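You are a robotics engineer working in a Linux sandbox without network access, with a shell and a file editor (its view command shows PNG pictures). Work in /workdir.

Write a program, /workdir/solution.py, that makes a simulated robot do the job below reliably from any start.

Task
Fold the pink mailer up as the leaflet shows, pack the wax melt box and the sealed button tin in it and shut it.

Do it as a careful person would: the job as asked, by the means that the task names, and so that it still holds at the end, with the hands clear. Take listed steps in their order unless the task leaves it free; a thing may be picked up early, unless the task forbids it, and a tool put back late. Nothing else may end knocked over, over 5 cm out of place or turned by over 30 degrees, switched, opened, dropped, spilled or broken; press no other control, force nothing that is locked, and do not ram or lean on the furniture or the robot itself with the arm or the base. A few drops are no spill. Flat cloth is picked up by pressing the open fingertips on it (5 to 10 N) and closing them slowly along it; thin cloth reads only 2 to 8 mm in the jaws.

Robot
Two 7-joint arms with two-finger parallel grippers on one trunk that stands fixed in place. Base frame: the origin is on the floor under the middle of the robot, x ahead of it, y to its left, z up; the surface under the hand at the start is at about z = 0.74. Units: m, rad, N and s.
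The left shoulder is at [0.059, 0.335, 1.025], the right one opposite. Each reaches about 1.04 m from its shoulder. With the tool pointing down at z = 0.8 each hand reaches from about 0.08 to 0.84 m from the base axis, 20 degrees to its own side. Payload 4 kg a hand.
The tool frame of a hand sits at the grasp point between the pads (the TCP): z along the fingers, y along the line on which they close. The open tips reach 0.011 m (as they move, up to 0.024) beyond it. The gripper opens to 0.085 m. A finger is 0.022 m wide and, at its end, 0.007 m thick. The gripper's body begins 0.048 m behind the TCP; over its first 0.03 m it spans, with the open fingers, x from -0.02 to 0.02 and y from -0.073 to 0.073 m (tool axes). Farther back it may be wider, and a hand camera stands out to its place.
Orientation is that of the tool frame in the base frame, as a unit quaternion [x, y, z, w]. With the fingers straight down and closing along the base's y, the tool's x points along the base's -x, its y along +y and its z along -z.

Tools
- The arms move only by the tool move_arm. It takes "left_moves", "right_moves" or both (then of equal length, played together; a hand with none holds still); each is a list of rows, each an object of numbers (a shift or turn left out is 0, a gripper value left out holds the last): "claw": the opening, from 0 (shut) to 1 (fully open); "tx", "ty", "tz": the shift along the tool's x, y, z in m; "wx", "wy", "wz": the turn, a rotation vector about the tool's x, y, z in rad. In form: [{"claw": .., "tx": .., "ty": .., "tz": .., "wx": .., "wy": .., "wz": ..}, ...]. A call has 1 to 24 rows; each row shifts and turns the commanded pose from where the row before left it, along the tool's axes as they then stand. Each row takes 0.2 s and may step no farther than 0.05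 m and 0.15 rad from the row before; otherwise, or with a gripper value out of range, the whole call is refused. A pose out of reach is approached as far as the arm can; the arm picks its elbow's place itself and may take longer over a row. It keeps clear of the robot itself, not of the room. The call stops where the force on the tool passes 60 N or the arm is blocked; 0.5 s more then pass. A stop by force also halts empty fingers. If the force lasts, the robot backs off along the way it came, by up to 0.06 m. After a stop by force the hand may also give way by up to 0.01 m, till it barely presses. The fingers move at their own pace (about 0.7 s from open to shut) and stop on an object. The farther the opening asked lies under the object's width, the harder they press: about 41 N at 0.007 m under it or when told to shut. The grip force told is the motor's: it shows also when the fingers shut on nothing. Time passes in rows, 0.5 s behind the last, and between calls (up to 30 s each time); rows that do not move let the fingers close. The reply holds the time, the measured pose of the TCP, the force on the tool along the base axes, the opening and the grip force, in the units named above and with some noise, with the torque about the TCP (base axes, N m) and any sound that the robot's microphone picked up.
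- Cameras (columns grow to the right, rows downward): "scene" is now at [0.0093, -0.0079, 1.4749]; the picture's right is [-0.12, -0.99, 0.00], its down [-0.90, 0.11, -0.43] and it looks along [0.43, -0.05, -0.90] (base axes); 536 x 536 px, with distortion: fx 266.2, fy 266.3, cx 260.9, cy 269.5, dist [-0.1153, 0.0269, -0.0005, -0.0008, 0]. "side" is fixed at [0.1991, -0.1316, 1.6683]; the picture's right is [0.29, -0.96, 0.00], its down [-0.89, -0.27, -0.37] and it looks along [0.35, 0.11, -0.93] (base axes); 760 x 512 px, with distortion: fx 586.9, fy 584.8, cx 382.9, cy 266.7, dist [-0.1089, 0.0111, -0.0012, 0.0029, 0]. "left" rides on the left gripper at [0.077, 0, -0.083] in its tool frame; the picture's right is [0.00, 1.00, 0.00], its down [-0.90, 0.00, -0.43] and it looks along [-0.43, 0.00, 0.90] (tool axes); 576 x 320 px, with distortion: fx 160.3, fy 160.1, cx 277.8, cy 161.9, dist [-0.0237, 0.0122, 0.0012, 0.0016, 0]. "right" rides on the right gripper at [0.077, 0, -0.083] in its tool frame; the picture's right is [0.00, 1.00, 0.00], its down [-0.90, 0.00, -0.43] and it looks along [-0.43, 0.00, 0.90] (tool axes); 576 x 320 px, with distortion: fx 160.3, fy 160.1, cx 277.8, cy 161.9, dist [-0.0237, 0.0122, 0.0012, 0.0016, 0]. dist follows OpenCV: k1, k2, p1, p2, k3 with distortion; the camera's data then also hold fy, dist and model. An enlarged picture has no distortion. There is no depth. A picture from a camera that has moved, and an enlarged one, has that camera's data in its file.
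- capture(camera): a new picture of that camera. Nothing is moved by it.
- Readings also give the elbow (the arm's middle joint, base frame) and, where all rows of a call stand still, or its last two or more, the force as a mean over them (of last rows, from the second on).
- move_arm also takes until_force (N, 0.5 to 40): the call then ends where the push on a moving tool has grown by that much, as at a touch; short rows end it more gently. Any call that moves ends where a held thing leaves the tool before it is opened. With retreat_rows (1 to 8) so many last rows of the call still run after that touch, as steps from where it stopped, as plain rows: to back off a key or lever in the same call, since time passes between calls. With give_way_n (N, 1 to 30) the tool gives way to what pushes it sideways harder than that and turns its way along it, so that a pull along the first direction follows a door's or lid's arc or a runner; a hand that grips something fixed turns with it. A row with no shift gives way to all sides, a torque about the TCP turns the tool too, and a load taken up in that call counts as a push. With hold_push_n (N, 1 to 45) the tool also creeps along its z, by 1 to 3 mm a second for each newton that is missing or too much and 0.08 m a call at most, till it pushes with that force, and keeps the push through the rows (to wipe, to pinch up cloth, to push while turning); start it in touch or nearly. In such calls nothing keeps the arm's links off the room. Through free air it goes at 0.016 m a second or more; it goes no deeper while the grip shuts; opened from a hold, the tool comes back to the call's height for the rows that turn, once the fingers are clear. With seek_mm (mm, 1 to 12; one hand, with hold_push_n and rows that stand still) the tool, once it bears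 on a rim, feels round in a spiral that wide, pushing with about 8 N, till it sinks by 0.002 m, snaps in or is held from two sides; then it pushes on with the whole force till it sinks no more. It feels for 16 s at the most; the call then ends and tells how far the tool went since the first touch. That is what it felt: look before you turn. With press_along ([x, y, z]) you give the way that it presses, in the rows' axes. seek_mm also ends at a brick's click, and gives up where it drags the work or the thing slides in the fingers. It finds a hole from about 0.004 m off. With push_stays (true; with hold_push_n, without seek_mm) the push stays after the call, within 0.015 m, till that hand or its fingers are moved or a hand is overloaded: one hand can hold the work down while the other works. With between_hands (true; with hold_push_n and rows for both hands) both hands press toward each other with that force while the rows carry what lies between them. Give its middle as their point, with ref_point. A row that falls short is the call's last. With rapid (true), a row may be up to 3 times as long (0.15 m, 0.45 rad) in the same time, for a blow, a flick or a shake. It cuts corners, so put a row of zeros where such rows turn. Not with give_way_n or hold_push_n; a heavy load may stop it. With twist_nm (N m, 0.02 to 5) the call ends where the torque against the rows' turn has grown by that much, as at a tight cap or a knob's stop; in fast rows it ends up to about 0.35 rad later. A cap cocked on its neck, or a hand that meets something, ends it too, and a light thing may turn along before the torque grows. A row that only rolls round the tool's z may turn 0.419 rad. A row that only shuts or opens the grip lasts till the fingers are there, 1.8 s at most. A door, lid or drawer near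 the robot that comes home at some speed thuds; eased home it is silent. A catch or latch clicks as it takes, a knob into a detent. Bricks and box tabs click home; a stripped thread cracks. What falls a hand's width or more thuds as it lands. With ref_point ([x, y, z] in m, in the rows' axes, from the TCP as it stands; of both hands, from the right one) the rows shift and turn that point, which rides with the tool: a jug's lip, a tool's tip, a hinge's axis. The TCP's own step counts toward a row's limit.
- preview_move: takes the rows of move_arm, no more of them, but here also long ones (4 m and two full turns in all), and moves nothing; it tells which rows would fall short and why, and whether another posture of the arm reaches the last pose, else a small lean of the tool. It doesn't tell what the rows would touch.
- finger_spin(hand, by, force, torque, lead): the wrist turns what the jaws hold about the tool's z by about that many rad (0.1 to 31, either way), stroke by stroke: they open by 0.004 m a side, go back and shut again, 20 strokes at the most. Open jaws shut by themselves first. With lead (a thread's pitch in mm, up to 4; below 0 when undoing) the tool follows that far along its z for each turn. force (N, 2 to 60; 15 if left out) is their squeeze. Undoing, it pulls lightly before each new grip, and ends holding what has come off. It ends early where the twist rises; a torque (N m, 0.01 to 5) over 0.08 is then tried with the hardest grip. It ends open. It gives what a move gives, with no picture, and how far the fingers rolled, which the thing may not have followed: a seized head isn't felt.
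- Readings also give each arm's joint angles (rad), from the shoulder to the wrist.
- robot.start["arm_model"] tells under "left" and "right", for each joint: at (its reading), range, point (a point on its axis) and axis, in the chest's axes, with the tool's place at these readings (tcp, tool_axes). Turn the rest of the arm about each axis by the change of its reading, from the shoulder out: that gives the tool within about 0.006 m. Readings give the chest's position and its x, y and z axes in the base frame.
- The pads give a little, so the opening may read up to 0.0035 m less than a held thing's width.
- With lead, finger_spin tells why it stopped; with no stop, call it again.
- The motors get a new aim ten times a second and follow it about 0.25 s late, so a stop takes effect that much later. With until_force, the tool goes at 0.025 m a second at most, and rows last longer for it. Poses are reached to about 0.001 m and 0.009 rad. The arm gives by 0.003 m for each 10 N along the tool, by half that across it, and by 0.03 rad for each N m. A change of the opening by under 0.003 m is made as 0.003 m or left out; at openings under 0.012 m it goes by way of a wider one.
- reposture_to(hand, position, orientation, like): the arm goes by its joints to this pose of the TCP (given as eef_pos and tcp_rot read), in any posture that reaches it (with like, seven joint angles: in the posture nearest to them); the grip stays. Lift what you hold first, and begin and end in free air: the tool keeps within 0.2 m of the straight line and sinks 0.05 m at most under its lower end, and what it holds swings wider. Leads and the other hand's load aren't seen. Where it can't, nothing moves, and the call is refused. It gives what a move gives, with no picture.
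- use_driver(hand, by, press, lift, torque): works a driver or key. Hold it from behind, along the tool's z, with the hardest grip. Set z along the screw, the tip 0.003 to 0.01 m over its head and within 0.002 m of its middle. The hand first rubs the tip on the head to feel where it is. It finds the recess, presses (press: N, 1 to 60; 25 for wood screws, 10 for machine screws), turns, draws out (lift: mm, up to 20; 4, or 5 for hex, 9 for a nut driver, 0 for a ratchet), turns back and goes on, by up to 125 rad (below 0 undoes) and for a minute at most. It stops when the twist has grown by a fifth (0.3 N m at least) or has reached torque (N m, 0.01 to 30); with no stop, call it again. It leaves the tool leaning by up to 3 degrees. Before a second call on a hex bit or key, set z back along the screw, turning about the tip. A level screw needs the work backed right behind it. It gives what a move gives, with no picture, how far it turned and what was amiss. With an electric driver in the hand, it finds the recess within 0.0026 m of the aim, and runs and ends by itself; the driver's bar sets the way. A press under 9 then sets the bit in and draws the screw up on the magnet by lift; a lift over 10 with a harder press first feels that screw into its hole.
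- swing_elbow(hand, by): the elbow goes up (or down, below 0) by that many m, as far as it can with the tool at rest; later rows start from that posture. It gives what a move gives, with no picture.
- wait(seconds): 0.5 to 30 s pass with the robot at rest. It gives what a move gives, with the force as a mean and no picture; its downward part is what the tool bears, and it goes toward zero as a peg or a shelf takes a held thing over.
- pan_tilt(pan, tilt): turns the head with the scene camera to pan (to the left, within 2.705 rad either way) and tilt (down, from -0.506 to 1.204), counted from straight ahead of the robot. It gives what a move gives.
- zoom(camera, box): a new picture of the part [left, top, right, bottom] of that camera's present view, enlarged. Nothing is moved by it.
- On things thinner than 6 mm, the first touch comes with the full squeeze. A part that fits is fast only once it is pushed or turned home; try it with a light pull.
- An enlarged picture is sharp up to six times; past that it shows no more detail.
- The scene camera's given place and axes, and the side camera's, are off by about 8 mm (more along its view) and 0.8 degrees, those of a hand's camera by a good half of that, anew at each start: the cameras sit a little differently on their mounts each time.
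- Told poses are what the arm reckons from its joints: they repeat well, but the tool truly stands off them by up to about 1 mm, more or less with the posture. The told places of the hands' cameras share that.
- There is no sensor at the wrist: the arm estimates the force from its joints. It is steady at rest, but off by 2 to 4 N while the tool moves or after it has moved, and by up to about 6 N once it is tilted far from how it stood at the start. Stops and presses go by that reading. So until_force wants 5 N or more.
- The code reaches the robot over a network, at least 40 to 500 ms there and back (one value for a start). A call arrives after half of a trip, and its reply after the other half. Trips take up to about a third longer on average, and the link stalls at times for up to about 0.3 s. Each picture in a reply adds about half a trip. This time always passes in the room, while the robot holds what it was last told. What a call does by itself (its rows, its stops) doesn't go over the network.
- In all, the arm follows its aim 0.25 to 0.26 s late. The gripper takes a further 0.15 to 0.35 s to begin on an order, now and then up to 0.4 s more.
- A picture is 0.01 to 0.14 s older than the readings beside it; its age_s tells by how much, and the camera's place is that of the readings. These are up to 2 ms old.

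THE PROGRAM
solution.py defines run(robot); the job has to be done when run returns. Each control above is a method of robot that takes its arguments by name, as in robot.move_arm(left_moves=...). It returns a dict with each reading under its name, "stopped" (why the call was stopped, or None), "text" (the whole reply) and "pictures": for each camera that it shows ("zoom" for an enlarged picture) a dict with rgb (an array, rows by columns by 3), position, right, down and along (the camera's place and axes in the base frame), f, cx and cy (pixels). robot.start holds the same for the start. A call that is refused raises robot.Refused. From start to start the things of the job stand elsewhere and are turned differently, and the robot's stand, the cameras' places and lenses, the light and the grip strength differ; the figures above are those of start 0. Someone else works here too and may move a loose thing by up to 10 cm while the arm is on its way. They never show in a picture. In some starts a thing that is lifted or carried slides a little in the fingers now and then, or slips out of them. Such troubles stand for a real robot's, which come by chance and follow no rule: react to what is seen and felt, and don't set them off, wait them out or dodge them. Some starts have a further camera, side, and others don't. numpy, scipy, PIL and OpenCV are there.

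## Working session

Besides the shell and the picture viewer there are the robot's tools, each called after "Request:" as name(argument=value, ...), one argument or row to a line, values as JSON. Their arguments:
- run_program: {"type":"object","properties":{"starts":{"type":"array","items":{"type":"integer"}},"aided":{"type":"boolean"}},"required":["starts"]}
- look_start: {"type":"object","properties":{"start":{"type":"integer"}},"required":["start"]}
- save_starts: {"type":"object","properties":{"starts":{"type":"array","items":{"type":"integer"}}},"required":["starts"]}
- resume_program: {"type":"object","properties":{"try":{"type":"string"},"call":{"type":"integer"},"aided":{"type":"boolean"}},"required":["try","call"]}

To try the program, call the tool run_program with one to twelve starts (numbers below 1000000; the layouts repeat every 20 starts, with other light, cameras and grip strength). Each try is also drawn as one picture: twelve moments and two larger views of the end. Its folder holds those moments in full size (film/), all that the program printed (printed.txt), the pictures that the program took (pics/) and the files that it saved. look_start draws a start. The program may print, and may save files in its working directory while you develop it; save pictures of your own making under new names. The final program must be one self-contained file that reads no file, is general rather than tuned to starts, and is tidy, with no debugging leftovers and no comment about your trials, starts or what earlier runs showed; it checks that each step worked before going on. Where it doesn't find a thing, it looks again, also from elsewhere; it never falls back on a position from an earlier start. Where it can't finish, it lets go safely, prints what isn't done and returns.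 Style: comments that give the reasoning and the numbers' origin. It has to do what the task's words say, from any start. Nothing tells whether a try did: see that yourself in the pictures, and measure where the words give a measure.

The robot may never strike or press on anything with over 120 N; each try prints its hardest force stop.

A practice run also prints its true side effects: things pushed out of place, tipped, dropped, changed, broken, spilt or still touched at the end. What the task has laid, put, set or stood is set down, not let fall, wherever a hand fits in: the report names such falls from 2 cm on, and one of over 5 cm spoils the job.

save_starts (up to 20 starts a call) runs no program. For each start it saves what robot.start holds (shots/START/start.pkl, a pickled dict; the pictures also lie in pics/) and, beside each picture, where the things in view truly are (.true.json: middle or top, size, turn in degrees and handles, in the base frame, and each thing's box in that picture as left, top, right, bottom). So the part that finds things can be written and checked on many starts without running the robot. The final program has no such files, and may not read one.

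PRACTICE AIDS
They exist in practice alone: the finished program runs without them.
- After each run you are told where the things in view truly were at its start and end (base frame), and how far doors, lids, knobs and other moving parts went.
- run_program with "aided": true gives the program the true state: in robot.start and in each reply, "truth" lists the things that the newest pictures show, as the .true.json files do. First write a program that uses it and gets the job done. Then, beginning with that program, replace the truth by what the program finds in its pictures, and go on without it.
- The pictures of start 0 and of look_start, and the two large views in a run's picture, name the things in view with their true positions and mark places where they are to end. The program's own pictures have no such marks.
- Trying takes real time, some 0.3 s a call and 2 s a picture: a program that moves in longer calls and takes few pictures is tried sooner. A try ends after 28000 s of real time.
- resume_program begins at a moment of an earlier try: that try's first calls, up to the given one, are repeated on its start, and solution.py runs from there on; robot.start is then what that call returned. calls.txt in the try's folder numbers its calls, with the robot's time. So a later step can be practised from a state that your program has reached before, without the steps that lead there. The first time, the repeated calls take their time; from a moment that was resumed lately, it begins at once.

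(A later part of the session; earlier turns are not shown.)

```bash
cd /workdir && sed -n 1000,1490p solution.py
```

```text
    # ---- folding
    # Creases spring back by almost half of the angle that they were bent to, so each is bent well beyond its place.

    def front_wall(self):
        """The left hand holds the floor down; a right fingertip lifts the wall's edge and bends it over."""
        x, spread = 30, rot(x=-20) @ down(90)

        def rim(angle, inward=0):
            return np.array([x, FRONT - (WALL - inward) * cos(angle), MID + (WALL - inward) * sin(angle)])

        def on_edge(angle, inward, dz=0):
            return tips(rim(angle, inward) + (0, -6.5, dz - 2.2), down(180))

        def under_rim(angle):
            return tips(rim(angle), down(-90), offset=(-11, 0, -14))

        def on_face(angle, radius=53):
            point = [x, FRONT - radius * cos(angle) - MID * sin(angle), MID + radius * sin(angle) - MID * cos(angle)]
            return tips(point, rot(x=np.interp(angle, [90, 140], [0, 15])) @ down(-90), offset=(-11, 0, 0))

        def on_floor(z, y=12):
            return tips([-10, y, z], spread, 85)

        self.retire(*HAND, elbow=ELBOW_OUT)
        self.arms.go({LEFT: [tips([-10, 12, 200], down(0), 85), on_floor(100)],
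                      RIGHT: shift(100, -30) @ on_edge(0, -6, 200)}, grip={LEFT: 85, RIGHT: 0})
        if self.measure([LEFT, RIGHT], front=(0, 88)):
            raise Failed('the blank has been moved')
        flat = self.folds['front'] < 25
        self.move(RIGHT, on_edge(0, -6, 50))
        self.arms.go({LEFT: on_floor(9)})
        # The arms give by 1 mm for 1.9 N: this presses with some 35 N, and the second move trims it to that.
        self.arms.go({LEFT: shift(-2) @ on_floor(-16, 5)}, step=6)
        self.arms.go({LEFT: shift(*.55 * (self.arms.force(LEFT) - (0, 4, 35))) @ self.arms.aim(LEFT)}, step=8)
        for push in (12, 14, 16, 18) if flat else ():
            # Pushed end on with some 12 N, the card's edge sticks to the finger and rides up with it.
            self.move(RIGHT, on_edge(0, -6, 10))
            self.move(RIGHT, on_edge(0, -6, -1.5), step=6)
            idle = self.arms.force(RIGHT)[1]
            self.move(RIGHT, on_edge(0, 7, -1), step=4)
            inward = 7 + np.clip(.6 * (push + self.arms.force(RIGHT)[1] - idle), 0, 8)
            self.move(RIGHT, [on_edge(0, inward, -1)] * 3 + [on_edge(angle, inward) for angle in span(0, 60, 3)])
            if idle - self.arms.force(RIGHT)[1] > 5:  # the wall still bears on the finger
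                break
            self.move(RIGHT, on_edge(0, -6, 50))
        # The wall has sprung back to about 30 degrees: now the finger fits under it and can bend it over.
        self.move(RIGHT, [tips([x, -128, 52], down(180)), tips([x, -128, 52], down(-90)),
                          tips([x, -128, 22], down(-90)), under_rim(35)])
        self.move(RIGHT, [under_rim(angle) for angle in span(35, 80, 15)])
        self.move(RIGHT, [on_face(angle) for angle in (90, *span(90, 140, 8))], step=10, dwell=8)
        self.move(RIGHT, [on_face(100), shift(0, -50, 20) @ on_face(90), shift(100, -50, 150) @ on_face(90)], step=25)
        self.arms.go({LEFT: [on_floor(9), on_floor(120)]}, step=20)
        self.folds['front'] = 76
        self.move(RIGHT, READY)
        self.measure([LEFT], front=(0, 100))
        if self.folds['front'] < 50:
            raise Failed('the front wall has not stayed up')

    def back_wall(self):
        """Tip the blank by its front wall until the right hand can pinch the lid, and swing the lid over."""
        if 'lid' in self.folds:
            self.take_up_again()
        self.begin(RIGHT, ELBOW_HIGH)
        begin = self.folds.get('back', 0)
        self.folds.setdefault('lid', 0)

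        def carried(angle):
            # Once the lid has risen clear of the leaflet, the hands take the mailer on to the bench.
            tip = about(rot(y=-np.interp(angle, [0, 48], [18, 0])), [-110, 0, 0])
            share = np.interp(angle, [max(48, begin), max(96, begin + 30)], [0, 1])
            return inv(self.arms.frame) @ between(self.place, self.bench, share) @ tip

        def holder(angle):
            # The front wall is rolled out of the lid's way toward the end.
            return about(rot(x=np.interp(angle, [0, 48, 90, 150], [8, 0, 0, 25])), [0, FRONT, MID]) @ mirror(HOLD, LEFT)

        def on_lid(angle, lid):
            return panel_frames({'back': angle, 'lid': lid})['lid'] @ pose([104, 172, MID], EDGEWISE)

        grasp = carried(begin) @ on_lid(begin, self.folds['lid'])
        self.move(RIGHT, [tips([250, 50, 220], down(180)), tips([250, 130, 200], down(90, 30)),
                          grasp @ shift(z=-75)], 50)
        self.arms.go({LEFT: carried(begin) @ holder(begin)}, turn=4)
        self.move(RIGHT, grasp, step=20)
        self.arms.grip(RIGHT, 0)
        self.check_pinch(RIGHT, 'lid')
        # The lid is bent back on the way, so that it passes over the front wall and later stays open.
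        angles = span(begin, 150, 8)
        lids = np.interp(angles, [max(56, begin), 150], [self.folds['lid'], -50])
        self.arms.go({LEFT: [carried(angle) @ holder(angle) for angle in angles],
                      RIGHT: [carried(angle) @ on_lid(angle, lid) for angle, lid in zip(angles, lids)]}, step=20)
        self.set_place(self.bench)
        # These are the angles that the creases spring back to; the table has bent the ears outward.
        self.folds.update({'back': 86, 'lid': -27, 'left back ear': -36, 'right back ear': -36})
        self.check_pinch(RIGHT, 'lid')
        for depth in (8, 14, 20):  # press the crease on, with 25 to 40 N
            self.move(RIGHT, shift(0, -.3 * depth, -.95 * depth) @ on_lid(150, -50), step=4)
            if self.arms.force(RIGHT)[2] > 40:
                break
        self.arms.wait(10)  # a crease that is held takes a little more set
        self.move(RIGHT, on_lid(150, -50))
        self.arms.grip(RIGHT, 25)
        shares = span(0, 1, 1 / 6)
        self.arms.go({LEFT: [holder(150 - 60 * share) for share in shares],
                      RIGHT: [on_lid(150 - 56 * share, -50 + 25 * share) for share in shares]})
        self.arms.grip(RIGHT, 55)
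        self.arms.back_out(RIGHT, 80)
        self.inspect_side(RIGHT, back=(0, 110))
        if self.folds['back'] < 72:
            raise Failed('the back wall has not stayed up')

    def take_up_again(self):
        """See how far a failed try has raised the back wall, and get hold of the front wall.

        Under about 35 degrees, the lid's weight rocks the mailer backward, so a fingertip holds it flat meanwhile.
        """
        self.measure(back=(0, 110))
        self.inspect_side(RIGHT, back=(0, 110))
        self.move(RIGHT, [tips([135, 0, z], down(180, 40)) for z in (40, 0)], step=10)
        self.measure([RIGHT], back=(0, 110), lid=(-42, 10), front=(40, 95))
        self.hold(LEFT)
        self.arms.back_out(RIGHT, 130)

    def inspect_side(self, side, **ranges):
        """Measure from above that side of the box, where its walls and ears show against the table."""
        if self.holder:
            self.check_pinch(self.holder, 'front wall')
        self.move(side, [tips([230, 20, 120], down(180, 40)), tips([160, 0, 75], down(180, 40))], 0)
        self.measure([side], **ranges)

    def ears(self, side):
        """Sweep both ears of one side in with the closed fingertips, almost flat onto their walls.

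        That leaves them at about 87 degrees. At under 80 their lower edges jam the side wall as it rises.
        """
        self.begin(side)
        back, front = (f'{HAND[side]} {end} ear' for end in ('back', 'front'))

        def at(x, y, z=15, yaw=0):
            return tips([x, y, z], rot(z=yaw) @ down(-90, 50))

        self.move(side, at(204, 50, 90), 0)
        if self.folds.get(back, 0) < 55:
            self.move(side, [at(204, 103, 90), at(174, 103, 25), at(112, 103)])
            self.move(side, [at(116, 82), at(124, 64), at(126, 52)], step=12)
        self.move(side, [at(116, 36), at(104, 24), at(92, 21, yaw=-10), at(74, 24, yaw=-15), at(50, 36, yaw=-15)],
                  step=12, dwell=2)
        self.move(side, [at(79, 15, yaw=-10), at(124, 10, 20)])
        if self.folds.get(front, 0) < 55:
            self.move(side, [at(174, 0, 30), at(174, -76, 25), at(126, -76)])
            self.move(side, at(126, -52), step=12)
        self.move(side, [at(116, -36), at(104, -24), at(95, -21.6), at(70, -23, yaw=6), at(51, -33, yaw=12)],
                  step=12, dwell=2)
        self.move(side, [at(75, -20, yaw=5), at(124, -15, 20), at(194, 0, 75)])
        self.folds.update({back: 87, front: 87})
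        self.inspect_side(side, back=(60, 110), **{back: (-40, 120), front: (-40, 120)})
        if min(self.folds[back], self.folds[front]) < 55:
            raise Failed('an ear has not stayed in')

    def nudge(self, side):
        """Hold the back wall upright for a while: a side wall does not lock while it leans out by over 10 degrees."""
        def at(x, y, z=36):
            return tips([x, y, z], down(180, 75))

        self.move(side, [at(190, 95, 72), at(70, 95)], 0)
        self.move(side, at(70, 61), step=10)
        self.arms.wait(30)
        self.move(side, [at(70, 85), at(190, 85, 72)])

    def side_wall(self, side):
        """Lift a side strip, roll it over the ears between the jaws and press its tabs into the floor."""
        outer, top, inner = (f'{HAND[side]} {part}' for part in ('outer', 'top', 'inner'))
        locked = self.clicks_before.setdefault(side, self.arms.clicks) + 2  # each tab clicks once, in whichever try
        if self.folds.get(outer, 90) < 25:
            self.ears(side)  # a wall that was tried and did not rise has been jammed by an ear
        self.begin(side)
        if side == LEFT:
            self.nudge(side)

        def tipped(angle):
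            return mirror(about(rot(y=-angle), [-100, 0, 0]) @ mirror(HOLD, LEFT), side)

        def finger(point, opening=0, edge=0):  # the upper finger's pad, or its outer edge, at a point
            return mirror(tips(point, down(-90, 55), opening, (0, opening / 2 + edge, 0)), side)

        def under_strip(angle, radius):
            # Lifted near its end, the strip bends at all three creases in these proportions.
            frames = panel_frames({'right outer': angle, 'right top': .34 * angle, 'right inner': .26 * angle})
            return apply(frames['right inner'], (165 + radius, 0, 0))

        def jaws(lean, z, opening=44, x=95.5):  # the outer finger's pad at x
            return tips([x, 0, z], down(-90, lean), opening, (0, -opening / 2, 0))

        # The holding hand tips the mailer, so that the fingers get under the strip.
        self.arms.go({side: finger([280, 0, 60])}, grip={side: 0})
        self.arms.go({side: finger([260, 0, 28]), -side: tipped(14)})
        self.arms.go({side: finger([198, 0, 24])})
        lift = [finger(under_strip(angle, 42), edge=6.2) for angle in range(24, 65, 8)]
        self.arms.go({side: [finger([200, 0, 38])] + lift, -side: [tipped(7), tipped(0)]}, step=20)
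        # The jaws open and roll upright astride the wall, which curls the strip over into the box.
        self.arms.go({side: finger(under_strip(64, 36), 44, 6.2)}, grip={side: 44}, dwell=3)
        self.move(side, [jaws(55, 54, x=108), jaws(50, 54)], step=10)
        self.move(side, [jaws(35, 52), jaws(20, 48)], step=10, turn=5)
        self.move(side, [jaws(5, 40), jaws(0, 31)], step=10, turn=5)
        self.move(side, jaws(0, 30, 36), 36, dwell=2)
        for _ in range(4):
            # The tabs scrape over the floor and wedge there unless the strip can rise by 2.5 mm. With the hand
            # leaning inward on the wall's top edge, the inner finger rises by that much as it closes.
            for lean, opening in ((-14, 36), (-14, 29), (-14, 23), (-14, 17), (-7, 12)):
                self.move(side, jaws(lean, 30, opening, 94.7 - 36 * sin(lean)), opening, dwell=2)
            self.move(side, jaws(0, 30, 9.4, 94.7), 7, dwell=3)  # three layers of card are 9.4 mm thick
            self.move(side, jaws(0, 14, 9.4, 94.7), step=3)
            self.move(side, jaws(0, 21, 9.4, 94.7), step=6)
            if self.arms.clicks >= locked:
                break
            self.arms.grip(side, 24)
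        self.arms.grip(side, 30)
        self.arms.back_out(side, 65)
        # A press of about 25 N on the wall's top seats the tabs fully.
        self.move(side, tips([90, 0, 80], down(-90)), 0, dwell=4)
        self.move(side, [tips([90, 0, z], down(-90)) for z in (53, 53, 72)], step=5)
        self.arms.back_out(side, 45)
        self.folds.update({outer: 90, top: 90, inner: 90, f'{HAND[side]} front ear': 90, f'{HAND[side]} back ear': 90})
        self.inspect_side(side, back=(70, 110), **{outer: (2, 94)})
        if self.folds[outer] < 78 or self.arms.clicks < locked:
            raise Failed(f'the {HAND[side]} wall has not locked')

    # ---- packing

    def in_box(self, place):
        """Whether a place is at least 10 mm inside the walls."""
        return np.all(np.abs(self.local(place)[0, :2]) < (76, 42))

    def pack(self, item, x):
        """Put an item on the box's floor at x."""
        self.let_go()
        self.find_items(item)
        self.measure()
        side = RIGHT if self.local(item.place)[0, 0] > 0 else LEFT
        if not self.in_box(item.place):
            self.make_way(item, side)
            self.bring(item, side, x)
        self.look_in(item, side)
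        # The tin, with the open fingers round it, needs the floor from x = -19 on.
        if item is self.wax and self.local(item.footprint(item.place))[:, 0].max() > -19:
            self.push_aside(item, side)
            self.look_in(item, side)
        self.move(side, READY)

    def make_way(self, item, side):
        """If the raised lid is in the way of the hand, slide the box off over the table where it lay flat."""
        if self.free_grasp(item, side) is not None:
            return
        goals = [self.bench + (dx, side * dy, 0) for dy in range(0, 131, 10) for dx in (0, -20, -40)]
        clear = (goal for goal in goals if self.free_grasp(item, side, goal + (6, -6 * side, 0)) is not None)
        self.hold(side)
        self.slide(next(clear, goals[-1]))
        self.let_go()
        self.measure()

    def bring(self, item, side, x):
        """Carry an item from the table into the box."""
        def over(x, y, z):
            return tips([x, y, z], down(-90), item.width)

        azimuth = self.pick(item, side)
        way = self.round_the_lid(side, self.local(item.place)[0], azimuth, CARRY_HEIGHT, item.width)[::-1]
        # Low all the way, and over the wall with only 10 mm to spare, so that a slip is no long fall.
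        way += [over(side * 180, -10, CARRY_HEIGHT), over(side * 150, -10, WALL + 18), over(x, -6, WALL + 18),
                over(x, 0, 55)]
        self.arms.go({side: way}, carrying=True)
        self.set_down(side, item, (x, 0), -90, CARD)
        self.arms.go({side: over(x, 0, 60)})

    def look_in(self, item, side):
        """Check that the item lies in the box, and note where."""
        self.move(side, tips([0, 5, 115], down(-90)), 70)
        self.measure([side])
        place = item.find(self.hand_view(side), self.place, 130, CARD)
        if place is None:
            self.move(side, READY)
            self.find_items(item)
        else:
            item.place = place
        if not self.in_box(item.place):
            raise Failed(f'the {item.name} is not in the box')

    def push_aside(self, item, side):
        """The open hand is too wide to set an item by a wall; closed fingers push it over to make room for the next."""
        x, y, _ = self.local(item.place)[0]

        def finger(x, z):
            return tips([x, np.clip(y, -15, 15), z], down(-90))

        behind = min(50, self.local(item.footprint(item.place))[:, 0].max() + 14)
        self.arms.go({side: finger(behind, 100)}, grip={side: 0}, dwell=4)
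        self.arms.go({side: finger(behind, 30)})
        if not self.arms.go({side: finger(behind, 12)}, touch=8):
            self.arms.go({side: [finger(-18, 12), finger(-8, 12)]}, step=10)
        self.arms.back_out(side, 70)

    # ---- shutting

    def lead_flap(self, *stations):
        """Pinch the tuck flap from the side and lead it along the stations, each the lid's angle and its own."""
        hand = EDGEWISE if sum(stations[0]) < 85 else down(-90, 90)  # the wrist does not roll far enough for both

        def pinch(angles):
            return lid_frame(*angles) @ pose([74, 248, MID], hand)

        approach = [shift(x) @ pinch(stations[0]) for x in (130, 70, 0)]
        self.move(RIGHT, [tips([230, 20, 120], down(180, 40))] + approach, 54)
        self.arms.grip(RIGHT, 0)
        for start, way in zip(stations, np.diff(stations, axis=0)):
            self.check_pinch(RIGHT, 'flap')
            shares = span(0, 1, 8 / np.abs(way).max())
            self.move(RIGHT, [pinch(start + share * way) for share in shares], step=20, dwell=2)
        self.arms.grip(RIGHT, 30)
        self.arms.back_out(RIGHT, 110)
        self.folds['lid'], self.folds['flap'] = stations[-1]

    def open_lid(self):
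        """Make sure that the lid leans back, and bend it back by its flap if it has come forward."""
        self.inspect_side(RIGHT, lid=(-42, 64))
        if self.folds['lid'] > 0:
            self.lead_flap(*((lid, self.folds.get('flap', 0)) for lid in (self.folds['lid'], -50, -15)))
            self.inspect_side(RIGHT, lid=(-42, 64))
        if self.folds['lid'] > 10:  # once it has been almost shut, it stays back by only 5 to 10 degrees
            raise Failed('the lid has not stayed open')

    def flap(self):
        """Crease the tuck flap. That it is still in the jaws at 110 degrees shows that it has been bent."""
        self.begin(RIGHT, ELBOW_HIGH)
        self.slide(self.bench)
        self.open_lid()
        # Its angle can't be seen against the leaflet's pink drawings. The open jaws find it up to 30 degrees
        # off, so any further try aims half way between flat and the 58 degrees that it springs back to.
        start, self.folds['flap'] = self.folds.get('flap', 0), 29
        self.lead_flap(*((self.folds['lid'], flap) for flap in (start, 110, 58)))

    def wings(self):
        """Fold both wings, so that they go down inside the side walls with the lid."""
        if self.folds['lid'] > 0:  # a wing that did not fold has taken the lid forward with it
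            self.begin(RIGHT, ELBOW_HIGH)
            self.open_lid()
        self.wing(RIGHT)
        self.wing(LEFT)

    def wing(self, side):
        """Fold a wing onto the lid between the jaws; it springs back to about a right angle."""
        self.begin(side, ELBOW_HIGH)
        name, lid = f'{HAND[side]} wing', lid_frame(self.folds['lid'])

        def jaws(x, y, before, opening=42):  # the front pad that far before the lid, the wrist well above the table
            return lid @ tips([x, y, MID + before], rot(z=15) @ EDGEWISE, opening, (0, -opening / 2, 0))

        # The push has to be far from the wing's crease and near the lid's, or it is the lid that gives way.
        self.move(side, [jaws(190, 170, -30), jaws(128, 156, -30)], 42)
        self.move(side, [jaws(128, 156, 5), jaws(121, 156, 24), jaws(107, 160, 37), jaws(85, 168, 39),
                         jaws(50, 175, 37)], step=12)
        self.move(side, jaws(48, 175, 5.5, 7), 7, dwell=4)
        self.move(side, jaws(48, 175, 40, 55), 55, dwell=2)
        self.move(side, jaws(190, 175, 40, 55))
        self.folds[name] = 94
        self.inspect_side(side, lid=(-42, 30), **{name: (0, 100)})
        if self.folds[name] < 65 or self.folds['lid'] > 0:
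            raise Failed(f'the {name} has not stayed folded')

    def shut(self):
        """The left hand holds the box down by a wall; the right curls the flap in behind the front wall and presses."""
        if not self.holder and self.is_shut():
            return
        self.retire(LEFT, elbow=ELBOW_HIGH)

        def on_wall(z, x=90.5):  # 4 mm over the wall's top, and so level that the wing passes the tips by 5 mm
            return tips([x, 0, z], down(180, 84), 70, (-11, 0, 0))

        def on_card(lid, flap, radius):
            return apply(lid_frame(lid, flap), [15, FLAP + radius, 0])

        def on_flap(lid, flap, radius, tilt=0):  # the finger nearer the robot on the flap's outer face
            return tips(on_card(lid, flap, radius), rot(x=tilt) @ down(180, 20), 48, (-11, -24, 0))

        def astride(lid, flap, radius):  # and the other finger, 48 mm away, on the lid
            corner = MID * np.tan(np.radians(flap / 2))
            arm = radius + corner
            behind = np.sqrt(48 ** 2 - (arm * sin(flap)) ** 2) - arm * cos(flap) - corner
            _, y, z = on_card(lid, 0, -behind) - on_card(lid, flap, radius)
            return on_flap(lid, flap, radius, np.degrees(np.arctan2(z, y)))

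        def on_lid(lid, behind, tilt=0, dz=0):  # the far finger on the lid, the near one before the flap
            return tips(on_card(lid, 0, -behind) + (0, 0, dz), rot(x=tilt) @ down(180, 20), 48, (-11, 24, 0))

        self.move(LEFT, [on_wall(140, 190), on_wall(90), on_wall(74)], 70)
        self.move(LEFT, on_wall(52), step=5)  # 15 mm under the wall's top: about 30 N
        self.let_go()
        if 0 < self.folds['lid'] < 64:
            # The flap only curls while the lid springs back against the far finger.
            self.retire(RIGHT, elbow=ELBOW_HIGH)
            self.open_lid()
        self.retire(RIGHT, elbow=ELBOW_OUT)
        lid = self.folds['lid']
        curl = ([on_flap(lid, 40, 30)] + [on_flap(*values) for values in np.linspace((lid, 60, 30), (34, 72, 33), 12)]
                + [astride(*values) for values in np.linspace((38, 74, 34), (47, 122, 37), 10)])
        # At 68 degrees the flap's end is 18 mm down behind the front wall. The lid must not rise again from there,
        # so the jaws stay as they are, and the hand slides forward off the flap while it presses on.
        tuck = [astride(angle, 122, 37) for angle in span(47, 68, 3)]
        close = [on_lid(*values) for values in ((72, 47, 12), (76, 41, 6), (81, 35, 2), (86, 31), (90, 30))]
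        path = curl + tuck + close if lid < 64 else close
        self.move(RIGHT, [shift(*way) @ path[0] for way in ((160, -100, 50), (160, 0, 40), (0, 10, 30))], 48)
        self.move(RIGHT, path)
        self.move(RIGHT, on_lid(90, 30, dz=-8), step=4)  # about 10 N
        self.move(RIGHT, [on_lid(90, 30, dz=10), on_lid(90, 30, dz=100)], step=15)
        self.move(LEFT, [on_wall(92), on_wall(172, 190)])
        self.arms.wait(3)
        if not self.is_shut():
            raise Failed('the lid has not stayed shut')

    def is_shut(self):
        """Look at the lid from both sides, from where one that stands ajar shows against the table."""
        self.retire(*HAND)
        self.arms.go({side: mirror(tips([190, 70, 150], down(-90, 50)), side) for side in HAND},
                     grip={side: 0 for side in HAND})
        self.folds.update(lid=90, flap=64)
        self.measure(list(HAND), lid=(-42, 90), flap=(40, 90))
        self.retire(*HAND)
        return self.folds['lid'] > 84 and self.folds['flap'] > 72  # a flap left outside would stand off the wall

    # ---- the order of things, and what happens when a step fails

    def steps(self):
        """In the leaflet's order."""
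        return [('find the mailer and the items', self.survey),
                ('lay the blank out', self.lay_out),
                ('fold the front wall', self.front_wall),
                ('fold the back wall', self.back_wall),
                ('fold the right ears', lambda: self.ears(RIGHT)),
                ('fold the left ears', lambda: self.ears(LEFT)),
                ('lock the left wall', lambda: self.side_wall(LEFT)),
                ('lock the right wall', lambda: self.side_wall(RIGHT)),
                ('pack the wax melt box', lambda: self.pack(self.wax, -20)),
                ('pack the button tin', lambda: self.pack(self.tin, 19)),
                ('crease the flap', self.flap),
                ('fold the wings', self.wings),
                ('shut the lid', self.shut)]

    def withdraw(self):
        """Set down what is carried, open the jaws, and back both hands out the way their fingers point."""
        arms = self.arms
        for side in HAND:
            arms.command[side] = arms.measured(side)
        if self.carried:
            arms.go({self.carried: shift(z=-arms.aim(self.carried)[2, 3]) @ arms.aim(self.carried)}, touch=8)
        for side in sorted(HAND, key=lambda side: side == self.holder):
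            arms.grip(side, min(85, arms.opening(side) + 20))
            if arms.aim(side)[2, 3] < 240:
                with suppress(OutOfReach):
                    arms.back_out(side, 70)
                with suppress(OutOfReach):
                    arms.go({side: shift(z=max(0, 240 - arms.aim(side)[2, 3])) @ arms.aim(side)})
        self.holder = self.carried = None
        self.retire(*HAND)

    def attempt(self, title, step):
        """Try a step up to six times; each begins by looking at how things stand."""
        for _ in range(6):
            try:
                step()
                return True
            except (Failed, self.robot.Refused) as trouble:
                print(f'{title}: {trouble}')
                if isinstance(trouble, Slipped):
                    self.carried = None
            try:
                self.withdraw()
            except (Failed, self.robot.Refused) as trouble:
                print(f'backing off: {trouble}')
        return False


def run(robot):
    job = Job(robot)
    steps = job.steps()
    for index, (title, step) in enumerate(steps):
        if not job.attempt(title, step):
            print('Not done:', ', '.join(title for title, _ in steps[index:]))
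            return
    print('The mailer is folded, packed and shut.')
```

Request:
run_program(
  starts=[41001,41107,41208,41310,41412,41514,41616,41717,41809,41905,42013,42104],
)

```text
start 41001: the program ran to its end; ended at 740 s after 335 calls; force stops 0; side effects: none; picture: runs/079_start41001/film.png
truly, at the start (base frame, m): pink mailer middle [0.338, -0.014, 0.741], turned -67.0 degrees; wax melt box middle [0.642, 0.285, 0.748], turned -62.0 degrees; pink mailer inside top [0.342, -0.012, 0.743], turned -67.0 degrees; sealed button tin middle [0.59, -0.238, 0.748], turned -53.0 degrees; pink mailer left lid wing middle [0.453, 0.148, 0.741], turned to 0.0 degrees (shut 90.0, open 0.0); pink mailer right wall top middle [0.4, -0.163, 0.741], turned to 0.0 degrees (shut 90.0, open 0.0); pink mailer right inner wall middle [0.414, -0.196, 0.741], turned to 0.0 degrees (shut 90.0, open 0.0); pink mailer right outer wall middle [0.386, -0.13, 0.741], turned to -0.0 degrees (shut 90.0, open 0.0); pink mailer right back ear middle [0.459, -0.086, 0.741], turned to 0.0 degrees (shut 90.0, open 0.0); pink mailer tuck flap middle [0.567, 0.081, 0.741], turned to -0.0 degrees (shut 90.0, open 0.0); pink mailer lid middle [0.494, 0.051, 0.741], turned to -0.0 degrees (shut 90.0, open 0.0); pink mailer right front ear middle [0.304, -0.151, 0.741], turned to -0.0 degrees (shut 90.0, open 0.0); pink mailer left back ear middle [0.372, 0.122, 0.741], turned to 0.0 degrees (shut 90.0, open 0.0); pink mailer right lid wing middle [0.534, -0.047, 0.741], turned to 0.0 degrees (shut 90.0, open 0.0); pink mailer back wall middle [0.417, 0.019, 0.741], turned to -0.0 degrees (shut 90.0, open 0.0); pink mailer front wall middle [0.26, -0.047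, 0.741], turned to -0.0 degrees (shut 90.0, open 0.0)
truly, at the end (base frame, m): pink mailer middle [0.453, -0.001, 0.741], turned -90.0 degrees; wax melt box middle [0.454, 0.041, 0.751], turned 180.0 degrees; pink mailer inside top [0.457, -0.001, 0.743], turned -90.0 degrees; sealed button tin middle [0.453, -0.018, 0.751], turned -34.0 degrees; corrugated card layer middle [0.379, 0.462, 0.754], turned -90.0 degrees; ribbed drying rack middle [0.42, 0.462, 0.746], turned -90.0 degrees; blue daisy blotter middle [0.462, 0.462, 0.754], turned -90.0 degrees; pink viola blotter middle [0.296, 0.462, 0.754], turned -90.0 degrees; corrugated card layer middle [0.545, 0.462, 0.754], turned -90.0 degrees; brass v letter middle [0.54, -0.477, 0.754], turned -90.0 degrees; brass k letter middle [0.54, -0.527, 0.754], turned -90.0 degrees; brass diamond ornament middle [0.606, -0.477, 0.754], turned -90.0 degrees; pink mailer right wall top middle [0.453, -0.091, 0.806], turned to 93.0 degrees (shut 90.0, open 0.0); pink mailer left wall top middle [0.454, 0.09, 0.806], turned to 92.8 degrees (shut 90.0, open 0.0); brass e letter middle [0.606, -0.527, 0.754], turned -90.0 degrees; brass wing nut middle [0.548, 0.598, 0.757], turned -90.0 degrees
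truly, parts that move: pink mailer left lid wing turns from 90 (shut) to 0 (open) degrees: 0 at the start, 0 to 172 on the way, 90.1 at the end; pink mailer right wall top turns from 90 (shut) to 0 (open) degrees: 0 at the start, 0 to 99.4 on the way, 93 at the end; pink mailer right inner wall turns from 90 (shut) to 0 (open) degrees: 0 at the start, 0 to 102.7 on the way, 86.4 at the end; pink mailer right outer wall turns from 90 (shut) to 0 (open) degrees: -0 at the start, -0 to 90.4 on the way, 89.6 at the end; pink mailer right back ear turns from 90 (shut) to 0 (open) degrees: 0 at the start, -74.2 to 169.8 on the way, 89.5 at the end; pink mailer tuck flap turns from 90 (shut) to 0 (open) degrees: -0 at the start, -0.3 to 119.4 on the way, 88.2 at the end; pink mailer lid turns from 90 (shut) to 0 (open) degrees: -0 at the start, -59.6 to 91.4 on the way, 91.4 at the end; pink mailer right front ear turns from 90 (shut) to 0 (open) degrees: -0 at the start, -4.2 to 169.6 on the way, 89.5 at the end
The mailer is folded, packed and shut.

start 41107: the program ran to its end; ended at 772 s after 362 calls; force stops 0; side effects: none; picture: runs/079_start41107/film.png
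truly, at the start (base frame, m): pink mailer middle [0.403, 0.038, 0.741], turned -83.0 degrees; wax melt box middle [0.443, 0.327, 0.748], turned 121.0 degrees; pink mailer inside top [0.407, 0.039, 0.743], turned -83.0 degrees; sealed button tin middle [0.58, -0.164, 0.748], turned 47.0 degrees; pink mailer right inner wall middle [0.426, -0.157, 0.741], turned to 0.0 degrees (shut 90.0, open 0.0); pink mailer right wall top middle [0.422, -0.122, 0.741], turned to 0.0 degrees (shut 90.0, open 0.0); pink mailer right back ear middle [0.499, -0.064, 0.741], turned to 0.0 degrees (shut 90.0, open 0.0); pink mailer right outer wall middle [0.417, -0.087, 0.741], turned to -0.0 degrees (shut 90.0, open 0.0); pink mailer right lid wing middle [0.582, -0.047, 0.741], turned to 0.0 degrees (shut 90.0, open 0.0); brass v letter middle [0.54, -0.377, 0.754], turned -90.0 degrees; brass diamond ornament middle [0.606, -0.377, 0.754], turned -90.0 degrees; pink mailer left inner wall middle [0.38, 0.234, 0.741], turned to 0.0 degrees (shut 90.0, open 0.0); pink mailer left lid wing middle [0.557, 0.163, 0.741], turned to 0.0 degrees (shut 90.0, open 0.0); pink mailer left back ear middle [0.472, 0.16, 0.741], turned to 0.0 degrees (shut 90.0, open 0.0); pink mailer right front ear middle [0.333, -0.084, 0.741], turned to -0.0 degrees (shut 90.0, open 0.0); pink mailer left wall top middle [0.384, 0.199, 0.741], turned to 0.0 degrees (shut 90.0, open 0.0)
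truly, at the end (base frame, m): pink mailer middle [0.454, 0.0, 0.741], turned -90.0 degrees; wax melt box middle [0.454, 0.044, 0.751], turned 1.0 degrees; pink mailer inside top [0.458, 0.0, 0.743], turned -90.0 degrees; sealed button tin middle [0.454, -0.021, 0.751], turned 44.0 degrees; brass v letter middle [0.54, -0.377, 0.754], turned -90.0 degrees; brass k letter middle [0.54, -0.427, 0.754], turned -90.0 degrees; corrugated card layer middle [0.379, 0.562, 0.754], turned -90.0 degrees; ribbed drying rack middle [0.421, 0.562, 0.746], turned -90.0 degrees; blue daisy blotter middle [0.462, 0.562, 0.754], turned -90.0 degrees; pink viola blotter middle [0.296, 0.562, 0.754], turned -90.0 degrees; brass diamond ornament middle [0.606, -0.377, 0.754], turned -90.0 degrees; brass e letter middle [0.606, -0.427, 0.754], turned -90.0 degrees; corrugated card layer middle [0.545, 0.562, 0.754], turned -90.0 degrees; pink mailer right wall top middle [0.454, -0.09, 0.806], turned to 92.9 degrees (shut 90.0, open 0.0); pink mailer left wall top middle [0.453, 0.091, 0.806], turned to 91.8 degrees (shut 90.0, open 0.0); green type tray middle [0.625, -0.402, 0.744], turned -90.0 degrees
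truly, parts that move: pink mailer right inner wall turns from 90 (shut) to 0 (open) degrees: 0 at the start, 0 to 99.7 on the way, 86.5 at the end; pink mailer right wall top turns from 90 (shut) to 0 (open) degrees: 0 at the start, 0 to 99.4 on the way, 92.9 at the end; pink mailer right back ear turns from 90 (shut) to 0 (open) degrees: 0 at the start, -73.9 to 167.9 on the way, 89.5 at the end; pink mailer right outer wall turns from 90 (shut) to 0 (open) degrees: -0 at the start, -0 to 90.4 on the way, 89.6 at the end; pink mailer right lid wing turns from 90 (shut) to 0 (open) degrees: 0 at the start, -5.5 to 172 on the way, 90.7 at the end; pink mailer left inner wall turns from 90 (shut) to 0 (open) degrees: 0 at the start, 0 to 109.8 on the way, 87.6 at the end; pink mailer left lid wing turns from 90 (shut) to 0 (open) degrees: 0 at the start, 0 to 172 on the way, 89.7 at the end; pink mailer left back ear turns from 90 (shut) to 0 (open) degrees: 0 at the start, -41.1 to 171.1 on the way, 89.5 at the end
The mailer is folded, packed and shut.

start 41208: the program ran to its end; ended at 821 s after 340 calls; force stops 0; side effects: none; picture: runs/079_start41208/film.png
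truly, at the start (base frame, m): pink mailer middle [0.387, 0.097, 0.741], turned -95.0 degrees; wax melt box middle [0.577, 0.315, 0.748], turned 28.0 degrees; pink mailer inside top [0.391, 0.096, 0.743], turned -95.0 degrees; sealed button tin middle [0.571, -0.136, 0.748], turned -112.0 degrees; pink mailer right back ear middle [0.461, -0.023, 0.741], turned to 0.0 degrees (shut 90.0, open 0.0); pink mailer right wall top middle [0.373, -0.065, 0.741], turned to 0.0 degrees (shut 90.0, open 0.0); pink mailer right inner wall middle [0.371, -0.1, 0.741], turned to 0.0 degrees (shut 90.0, open 0.0); pink mailer right outer wall middle [0.376, -0.029, 0.741], turned to -0.0 degrees (shut 90.0, open 0.0); pink mailer right lid wing middle [0.546, -0.023, 0.741], turned to 0.0 degrees (shut 90.0, open 0.0); pink mailer left inner wall middle [0.403, 0.293, 0.741], turned to 0.0 degrees (shut 90.0, open 0.0); pink mailer back wall middle [0.471, 0.09, 0.741], turned to -0.0 degrees (shut 90.0, open 0.0); pink mailer left wall top middle [0.4, 0.258, 0.741], turned to 0.0 degrees (shut 90.0, open 0.0); pink mailer right front ear middle [0.294, -0.009, 0.741], turned to -0.0 degrees (shut 90.0, open 0.0); pink mailer left outer wall middle [0.397, 0.222, 0.741], turned to -0.0 degrees (shut 90.0, open 0.0); pink mailer lid middle [0.554, 0.083, 0.741], turned to -0.0 degrees (shut 90.0, open 0.0); pink mailer left back ear middle [0.479, 0.203, 0.741], turned to 0.0 degrees (shut 90.0, open 0.0)
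truly, at the end (base frame, m): pink mailer middle [0.454, 0.002, 0.741], turned -90.0 degrees; wax melt box middle [0.455, 0.043, 0.751], turned 1.0 degrees; pink mailer inside top [0.458, 0.002, 0.743], turned -90.0 degrees; sealed button tin middle [0.452, -0.018, 0.751], turned -116.0 degrees; corrugated card layer middle [0.379, 0.512, 0.754], turned -90.0 degrees; ribbed drying rack middle [0.421, 0.512, 0.746], turned -90.0 degrees; blue daisy blotter middle [0.462, 0.512, 0.754], turned -90.0 degrees; brass v letter middle [0.54, -0.427, 0.754], turned -90.0 degrees; pink viola blotter middle [0.296, 0.512, 0.754], turned -90.0 degrees; brass k letter middle [0.54, -0.477, 0.754], turned -90.0 degrees; corrugated card layer middle [0.545, 0.512, 0.754], turned -90.0 degrees; brass diamond ornament middle [0.606, -0.427, 0.754], turned -90.0 degrees; brass e letter middle [0.606, -0.477, 0.754], turned -90.0 degrees; pink mailer left wall top middle [0.454, 0.092, 0.806], turned to 92.3 degrees (shut 90.0, open 0.0); pink mailer right wall top middle [0.455, -0.088, 0.806], turned to 92.9 degrees (shut 90.0, open 0.0); green type tray middle [0.625, -0.452, 0.744], turned -90.0 degrees
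truly, parts that move: pink mailer right back ear turns from 90 (shut) to 0 (open) degrees: 0 at the start, -71.7 to 170.2 on the way, 89.5 at the end; pink mailer right wall top turns from 90 (shut) to 0 (open) degrees: 0 at the start, -0.1 to 99.5 on the way, 92.9 at the end; pink mailer right inner wall turns from 90 (shut) to 0 (open) degrees: 0 at the start, -0.2 to 109.4 on the way, 86.5 at the end; pink mailer right outer wall turns from 90 (shut) to 0 (open) degrees: -0 at the start, -0.1 to 90.4 on the way, 89.6 at the end; pink mailer right lid wing turns from 90 (shut) to 0 (open) degrees: 0 at the start, -5.7 to 172 on the way, 92.5 at the end; pink mailer left inner wall turns from 90 (shut) to 0 (open) degrees: 0 at the start, 0 to 108.8 on the way, 87.1 at the end; pink mailer back wall turns from 90 (shut) to 0 (open) degrees: -0 at the start, -0.4 to 160.4 on the way, 91.2 at the end; pink mailer left wall top turns from 90 (shut) to 0 (open) degrees: 0 at the start, 0 to 99.2 on the way, 92.3 at the end
The mailer is folded, packed and shut.

start 41310: the program ran to its end; ended at 798 s after 328 calls; force stops 0; side effects: none; picture: runs/079_start41310/film.png
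truly, at the start (base frame, m): pink mailer middle [0.393, 0.003, 0.741], turned -94.0 degrees; wax melt box middle [0.561, 0.257, 0.748], turned 96.0 degrees; pink mailer inside top [0.397, 0.002, 0.743], turned -94.0 degrees; sealed button tin middle [0.651, -0.193, 0.748], turned -8.0 degrees; pink mailer right back ear middle [0.469, -0.115, 0.741], turned to 0.0 degrees (shut 90.0, open 0.0); pink mailer right lid wing middle [0.554, -0.114, 0.741], turned to 0.0 degrees (shut 90.0, open 0.0); pink mailer right inner wall middle [0.381, -0.194, 0.741], turned to 0.0 degrees (shut 90.0, open 0.0); pink mailer right wall top middle [0.383, -0.159, 0.741], turned to 0.0 degrees (shut 90.0, open 0.0); pink mailer right outer wall middle [0.385, -0.123, 0.741], turned to -0.0 degrees (shut 90.0, open 0.0); pink mailer back wall middle [0.478, -0.003, 0.741], turned to -0.0 degrees (shut 90.0, open 0.0); pink mailer lid middle [0.561, -0.008, 0.741], turned to -0.0 degrees (shut 90.0, open 0.0); pink mailer right front ear middle [0.303, -0.105, 0.741], turned to -0.0 degrees (shut 90.0, open 0.0); pink mailer left inner wall middle [0.406, 0.199, 0.741], turned to 0.0 degrees (shut 90.0, open 0.0); pink mailer tuck flap middle [0.641, -0.013, 0.741], turned to -0.0 degrees (shut 90.0, open 0.0); pink mailer left wall top middle [0.404, 0.164, 0.741], turned to 0.0 degrees (shut 90.0, open 0.0); pink mailer left back ear middle [0.484, 0.11, 0.741], turned to 0.0 degrees (shut 90.0, open 0.0)
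truly, at the end (base frame, m): pink mailer middle [0.452, 0.001, 0.741], turned -89.0 degrees; wax melt box middle [0.448, 0.041, 0.751], turned 2.0 degrees; pink mailer inside top [0.456, 0.001, 0.743], turned -89.0 degrees; sealed button tin middle [0.45, -0.018, 0.751], turned 10.0 degrees; corrugated card layer middle [0.429, 0.462, 0.754], turned -90.0 degrees; pink viola blotter middle [0.346, 0.462, 0.754], turned -90.0 degrees; ribbed drying rack middle [0.471, 0.462, 0.746], turned -90.0 degrees; blue daisy blotter middle [0.512, 0.462, 0.754], turned -90.0 degrees; brass v letter middle [0.59, -0.477, 0.754], turned -90.0 degrees; corrugated card layer middle [0.595, 0.462, 0.754], turned -90.0 degrees; pink mailer left wall top middle [0.45, 0.091, 0.806], turned to 92.1 degrees (shut 90.0, open 0.0); brass k letter middle [0.59, -0.527, 0.754], turned -90.0 degrees; pink mailer right wall top middle [0.453, -0.089, 0.806], turned to 92.9 degrees (shut 90.0, open 0.0); pink mailer left front ear middle [0.421, 0.091, 0.773], turned to 89.5 degrees (shut 90.0, open 0.0); pink mailer left outer wall middle [0.45, 0.095, 0.774], turned to 89.6 degrees (shut 90.0, open 0.0); pink mailer right front ear middle [0.423, -0.089, 0.773], turned to 89.5 degrees (shut 90.0, open 0.0)
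truly, parts that move: pink mailer right back ear turns from 90 (shut) to 0 (open) degrees: 0 at the start, -74.6 to 168.4 on the way, 89.5 at the end; pink mailer right lid wing turns from 90 (shut) to 0 (open) degrees: 0 at the start, -5.9 to 172 on the way, 93.2 at the end; pink mailer right inner wall turns from 90 (shut) to 0 (open) degrees: 0 at the start, 0 to 99.7 on the way, 86.5 at the end; pink mailer right wall top turns from 90 (shut) to 0 (open) degrees: 0 at the start, -0.1 to 99.3 on the way, 92.9 at the end; pink mailer right outer wall turns from 90 (shut) to 0 (open) degrees: -0 at the start, -0 to 90.4 on the way, 89.6 at the end; pink mailer back wall turns from 90 (shut) to 0 (open) degrees: -0 at the start, -0.3 to 161.3 on the way, 91.1 at the end; pink mailer lid turns from 90 (shut) to 0 (open) degrees: -0 at the start, -60.4 to 91.4 on the way, 91.4 at the end; pink mailer right front ear turns from 90 (shut) to 0 (open) degrees: -0 at the start, -2.8 to 171.2 on the way, 89.5 at the end
The mailer is folded, packed and shut.

start 41412: the program ran to its end; ended at 741 s after 327 calls; force stops 0; side effects: none; picture: runs/079_start41412/film.png
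truly, at the start (base frame, m): pink mailer middle [0.364, -0.053, 0.741], turned -56.0 degrees; wax melt box middle [0.627, 0.231, 0.748], turned 97.0 degrees; pink mailer inside top [0.367, -0.051, 0.743], turned -56.0 degrees; sealed button tin middle [0.611, -0.244, 0.748], turned -10.0 degrees; pink mailer left lid wing middle [0.445, 0.128, 0.741], turned to 0.0 degrees (shut 90.0, open 0.0); pink mailer left back ear middle [0.371, 0.087, 0.741], turned to 0.0 degrees (shut 90.0, open 0.0); pink mailer right wall top middle [0.454, -0.188, 0.741], turned to 0.0 degrees (shut 90.0, open 0.0); pink mailer right outer wall middle [0.434, -0.158, 0.741], turned to -0.0 degrees (shut 90.0, open 0.0); pink mailer right front ear middle [0.357, -0.194, 0.741], turned to -0.0 degrees (shut 90.0, open 0.0); pink mailer right inner wall middle [0.473, -0.217, 0.741], turned to 0.0 degrees (shut 90.0, open 0.0); pink mailer lid middle [0.504, 0.04, 0.741], turned to -0.0 degrees (shut 90.0, open 0.0); pink mailer tuck flap middle [0.57, 0.084, 0.741], turned to -0.0 degrees (shut 90.0, open 0.0); pink mailer back wall middle [0.435, -0.006, 0.741], turned to -0.0 degrees (shut 90.0, open 0.0); pink mailer right back ear middle [0.496, -0.101, 0.741], turned to 0.0 degrees (shut 90.0, open 0.0); pink mailer left outer wall middle [0.294, 0.052, 0.741], turned to -0.0 degrees (shut 90.0, open 0.0); pink mailer left wall top middle [0.274, 0.081, 0.741], turned to 0.0 degrees (shut 90.0, open 0.0)
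truly, at the end (base frame, m): pink mailer middle [0.452, 0.002, 0.741], turned -90.0 degrees; wax melt box middle [0.454, 0.042, 0.751], turned 0.0 degrees; pink mailer inside top [0.456, 0.002, 0.743], turned -90.0 degrees; sealed button tin middle [0.45, -0.018, 0.751], turned 11.0 degrees; corrugated card layer middle [0.379, 0.362, 0.754], turned -90.0 degrees; ribbed drying rack middle [0.421, 0.362, 0.746], turned -90.0 degrees; blue daisy blotter middle [0.462, 0.362, 0.754], turned -90.0 degrees; pink viola blotter middle [0.296, 0.362, 0.754], turned -90.0 degrees; corrugated card layer middle [0.545, 0.362, 0.754], turned -90.0 degrees; brass wing nut middle [0.548, 0.498, 0.757], turned -90.0 degrees; flower press base middle [0.442, 0.57, 0.772], turned -90.0 degrees; steel washer middle [0.548, 0.545, 0.756], turned -90.0 degrees; pink mailer left wall top middle [0.452, 0.093, 0.806], turned to 92.9 degrees (shut 90.0, open 0.0); brass v letter middle [0.54, -0.577, 0.754], turned -90.0 degrees; pink mailer right wall top middle [0.452, -0.088, 0.806], turned to 91.6 degrees (shut 90.0, open 0.0); hardware block middle [0.548, 0.57, 0.747], turned -90.0 degrees
truly, parts that move: pink mailer left lid wing turns from 90 (shut) to 0 (open) degrees: 0 at the start, 0 to 172 on the way, 90.4 at the end; pink mailer left back ear turns from 90 (shut) to 0 (open) degrees: 0 at the start, -38.6 to 169.3 on the way, 89.5 at the end; pink mailer right wall top turns from 90 (shut) to 0 (open) degrees: 0 at the start, 0 to 99.5 on the way, 91.6 at the end; pink mailer right outer wall turns from 90 (shut) to 0 (open) degrees: -0 at the start, -0 to 90.4 on the way, 89.6 at the end; pink mailer right front ear turns from 90 (shut) to 0 (open) degrees: -0 at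 the start, -5.4 to 166.8 on the way, 89.5 at the end; pink mailer right inner wall turns from 90 (shut) to 0 (open) degrees: 0 at the start, 0 to 110.1 on the way, 87.8 at the end; pink mailer lid turns from 90 (shut) to 0 (open) degrees: -0 at the start, -58.3 to 91.4 on the way, 91.4 at the end; pink mailer tuck flap turns from 90 (shut) to 0 (open) degrees: -0 at the start, -0.1 to 121.8 on the way, 88.2 at the end
The mailer is folded, packed and shut.

start 41514: the program ran to its end; ended at 677 s after 322 calls; force stops 0; side effects: none; picture: runs/079_start41514/film.png
truly, at the start (base frame, m): pink mailer middle [0.467, 0.028, 0.741], turned -98.0 degrees; wax melt box middle [0.659, 0.204, 0.748], turned 14.0 degrees; pink mailer inside top [0.471, 0.027, 0.743], turned -98.0 degrees; sealed button tin middle [0.675, -0.217, 0.748], turned 119.0 degrees; pink mailer right inner wall middle [0.442, -0.168, 0.741], turned to 0.0 degrees (shut 90.0, open 0.0); pink mailer right wall top middle [0.446, -0.133, 0.741], turned to 0.0 degrees (shut 90.0, open 0.0); pink mailer left inner wall middle [0.493, 0.223, 0.741], turned to 0.0 degrees (shut 90.0, open 0.0); pink mailer left wall top middle [0.489, 0.188, 0.741], turned to 0.0 degrees (shut 90.0, open 0.0); pink mailer left outer wall middle [0.484, 0.152, 0.741], turned to -0.0 degrees (shut 90.0, open 0.0); pink mailer right outer wall middle [0.451, -0.097, 0.741], turned to -0.0 degrees (shut 90.0, open 0.0); pink mailer right back ear middle [0.535, -0.096, 0.741], turned to 0.0 degrees (shut 90.0, open 0.0); pink mailer left front ear middle [0.399, 0.151, 0.741], turned to -0.0 degrees (shut 90.0, open 0.0); pink mailer left back ear middle [0.565, 0.129, 0.741], turned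 to 0.0 degrees (shut 90.0, open 0.0); pink mailer right lid wing middle [0.62, -0.1, 0.741], turned to 0.0 degrees (shut 90.0, open 0.0); corrugated card layer middle [0.479, 0.412, 0.754], turned -90.0 degrees; pink mailer right front ear middle [0.37, -0.074, 0.741], turned to -0.0 degrees (shut 90.0, open 0.0)
truly, at the end (base frame, m): pink mailer middle [0.454, 0.001, 0.741], turned -89.0 degrees; wax melt box middle [0.454, 0.041, 0.751], turned 1.0 degrees; pink mailer inside top [0.458, 0.001, 0.743], turned -89.0 degrees; sealed button tin middle [0.455, -0.018, 0.751], turned 138.0 degrees; pink viola blotter middle [0.396, 0.412, 0.754], turned -90.0 degrees; corrugated card layer middle [0.479, 0.412, 0.754], turned -90.0 degrees; ribbed drying rack middle [0.521, 0.412, 0.746], turned -90.0 degrees; blue daisy blotter middle [0.562, 0.412, 0.754], turned -90.0 degrees; pink mailer left wall top middle [0.453, 0.091, 0.806], turned to 92.9 degrees (shut 90.0, open 0.0); pink mailer right wall top middle [0.455, -0.09, 0.806], turned to 92.9 degrees (shut 90.0, open 0.0); corrugated card layer middle [0.645, 0.412, 0.754], turned -90.0 degrees; pink mailer left front ear middle [0.423, 0.09, 0.773], turned to 89.5 degrees (shut 90.0, open 0.0); pink mailer left outer wall middle [0.453, 0.094, 0.774], turned to 89.6 degrees (shut 90.0, open 0.0); pink mailer right front ear middle [0.426, -0.09, 0.773], turned to 89.5 degrees (shut 90.0, open 0.0); pink mailer right outer wall middle [0.455, -0.093, 0.774], turned to 89.6 degrees (shut 90.0, open 0.0); pink mailer left lid wing middle [0.455, 0.082, 0.78], turned to 91.0 degrees (shut 90.0, open 0.0)
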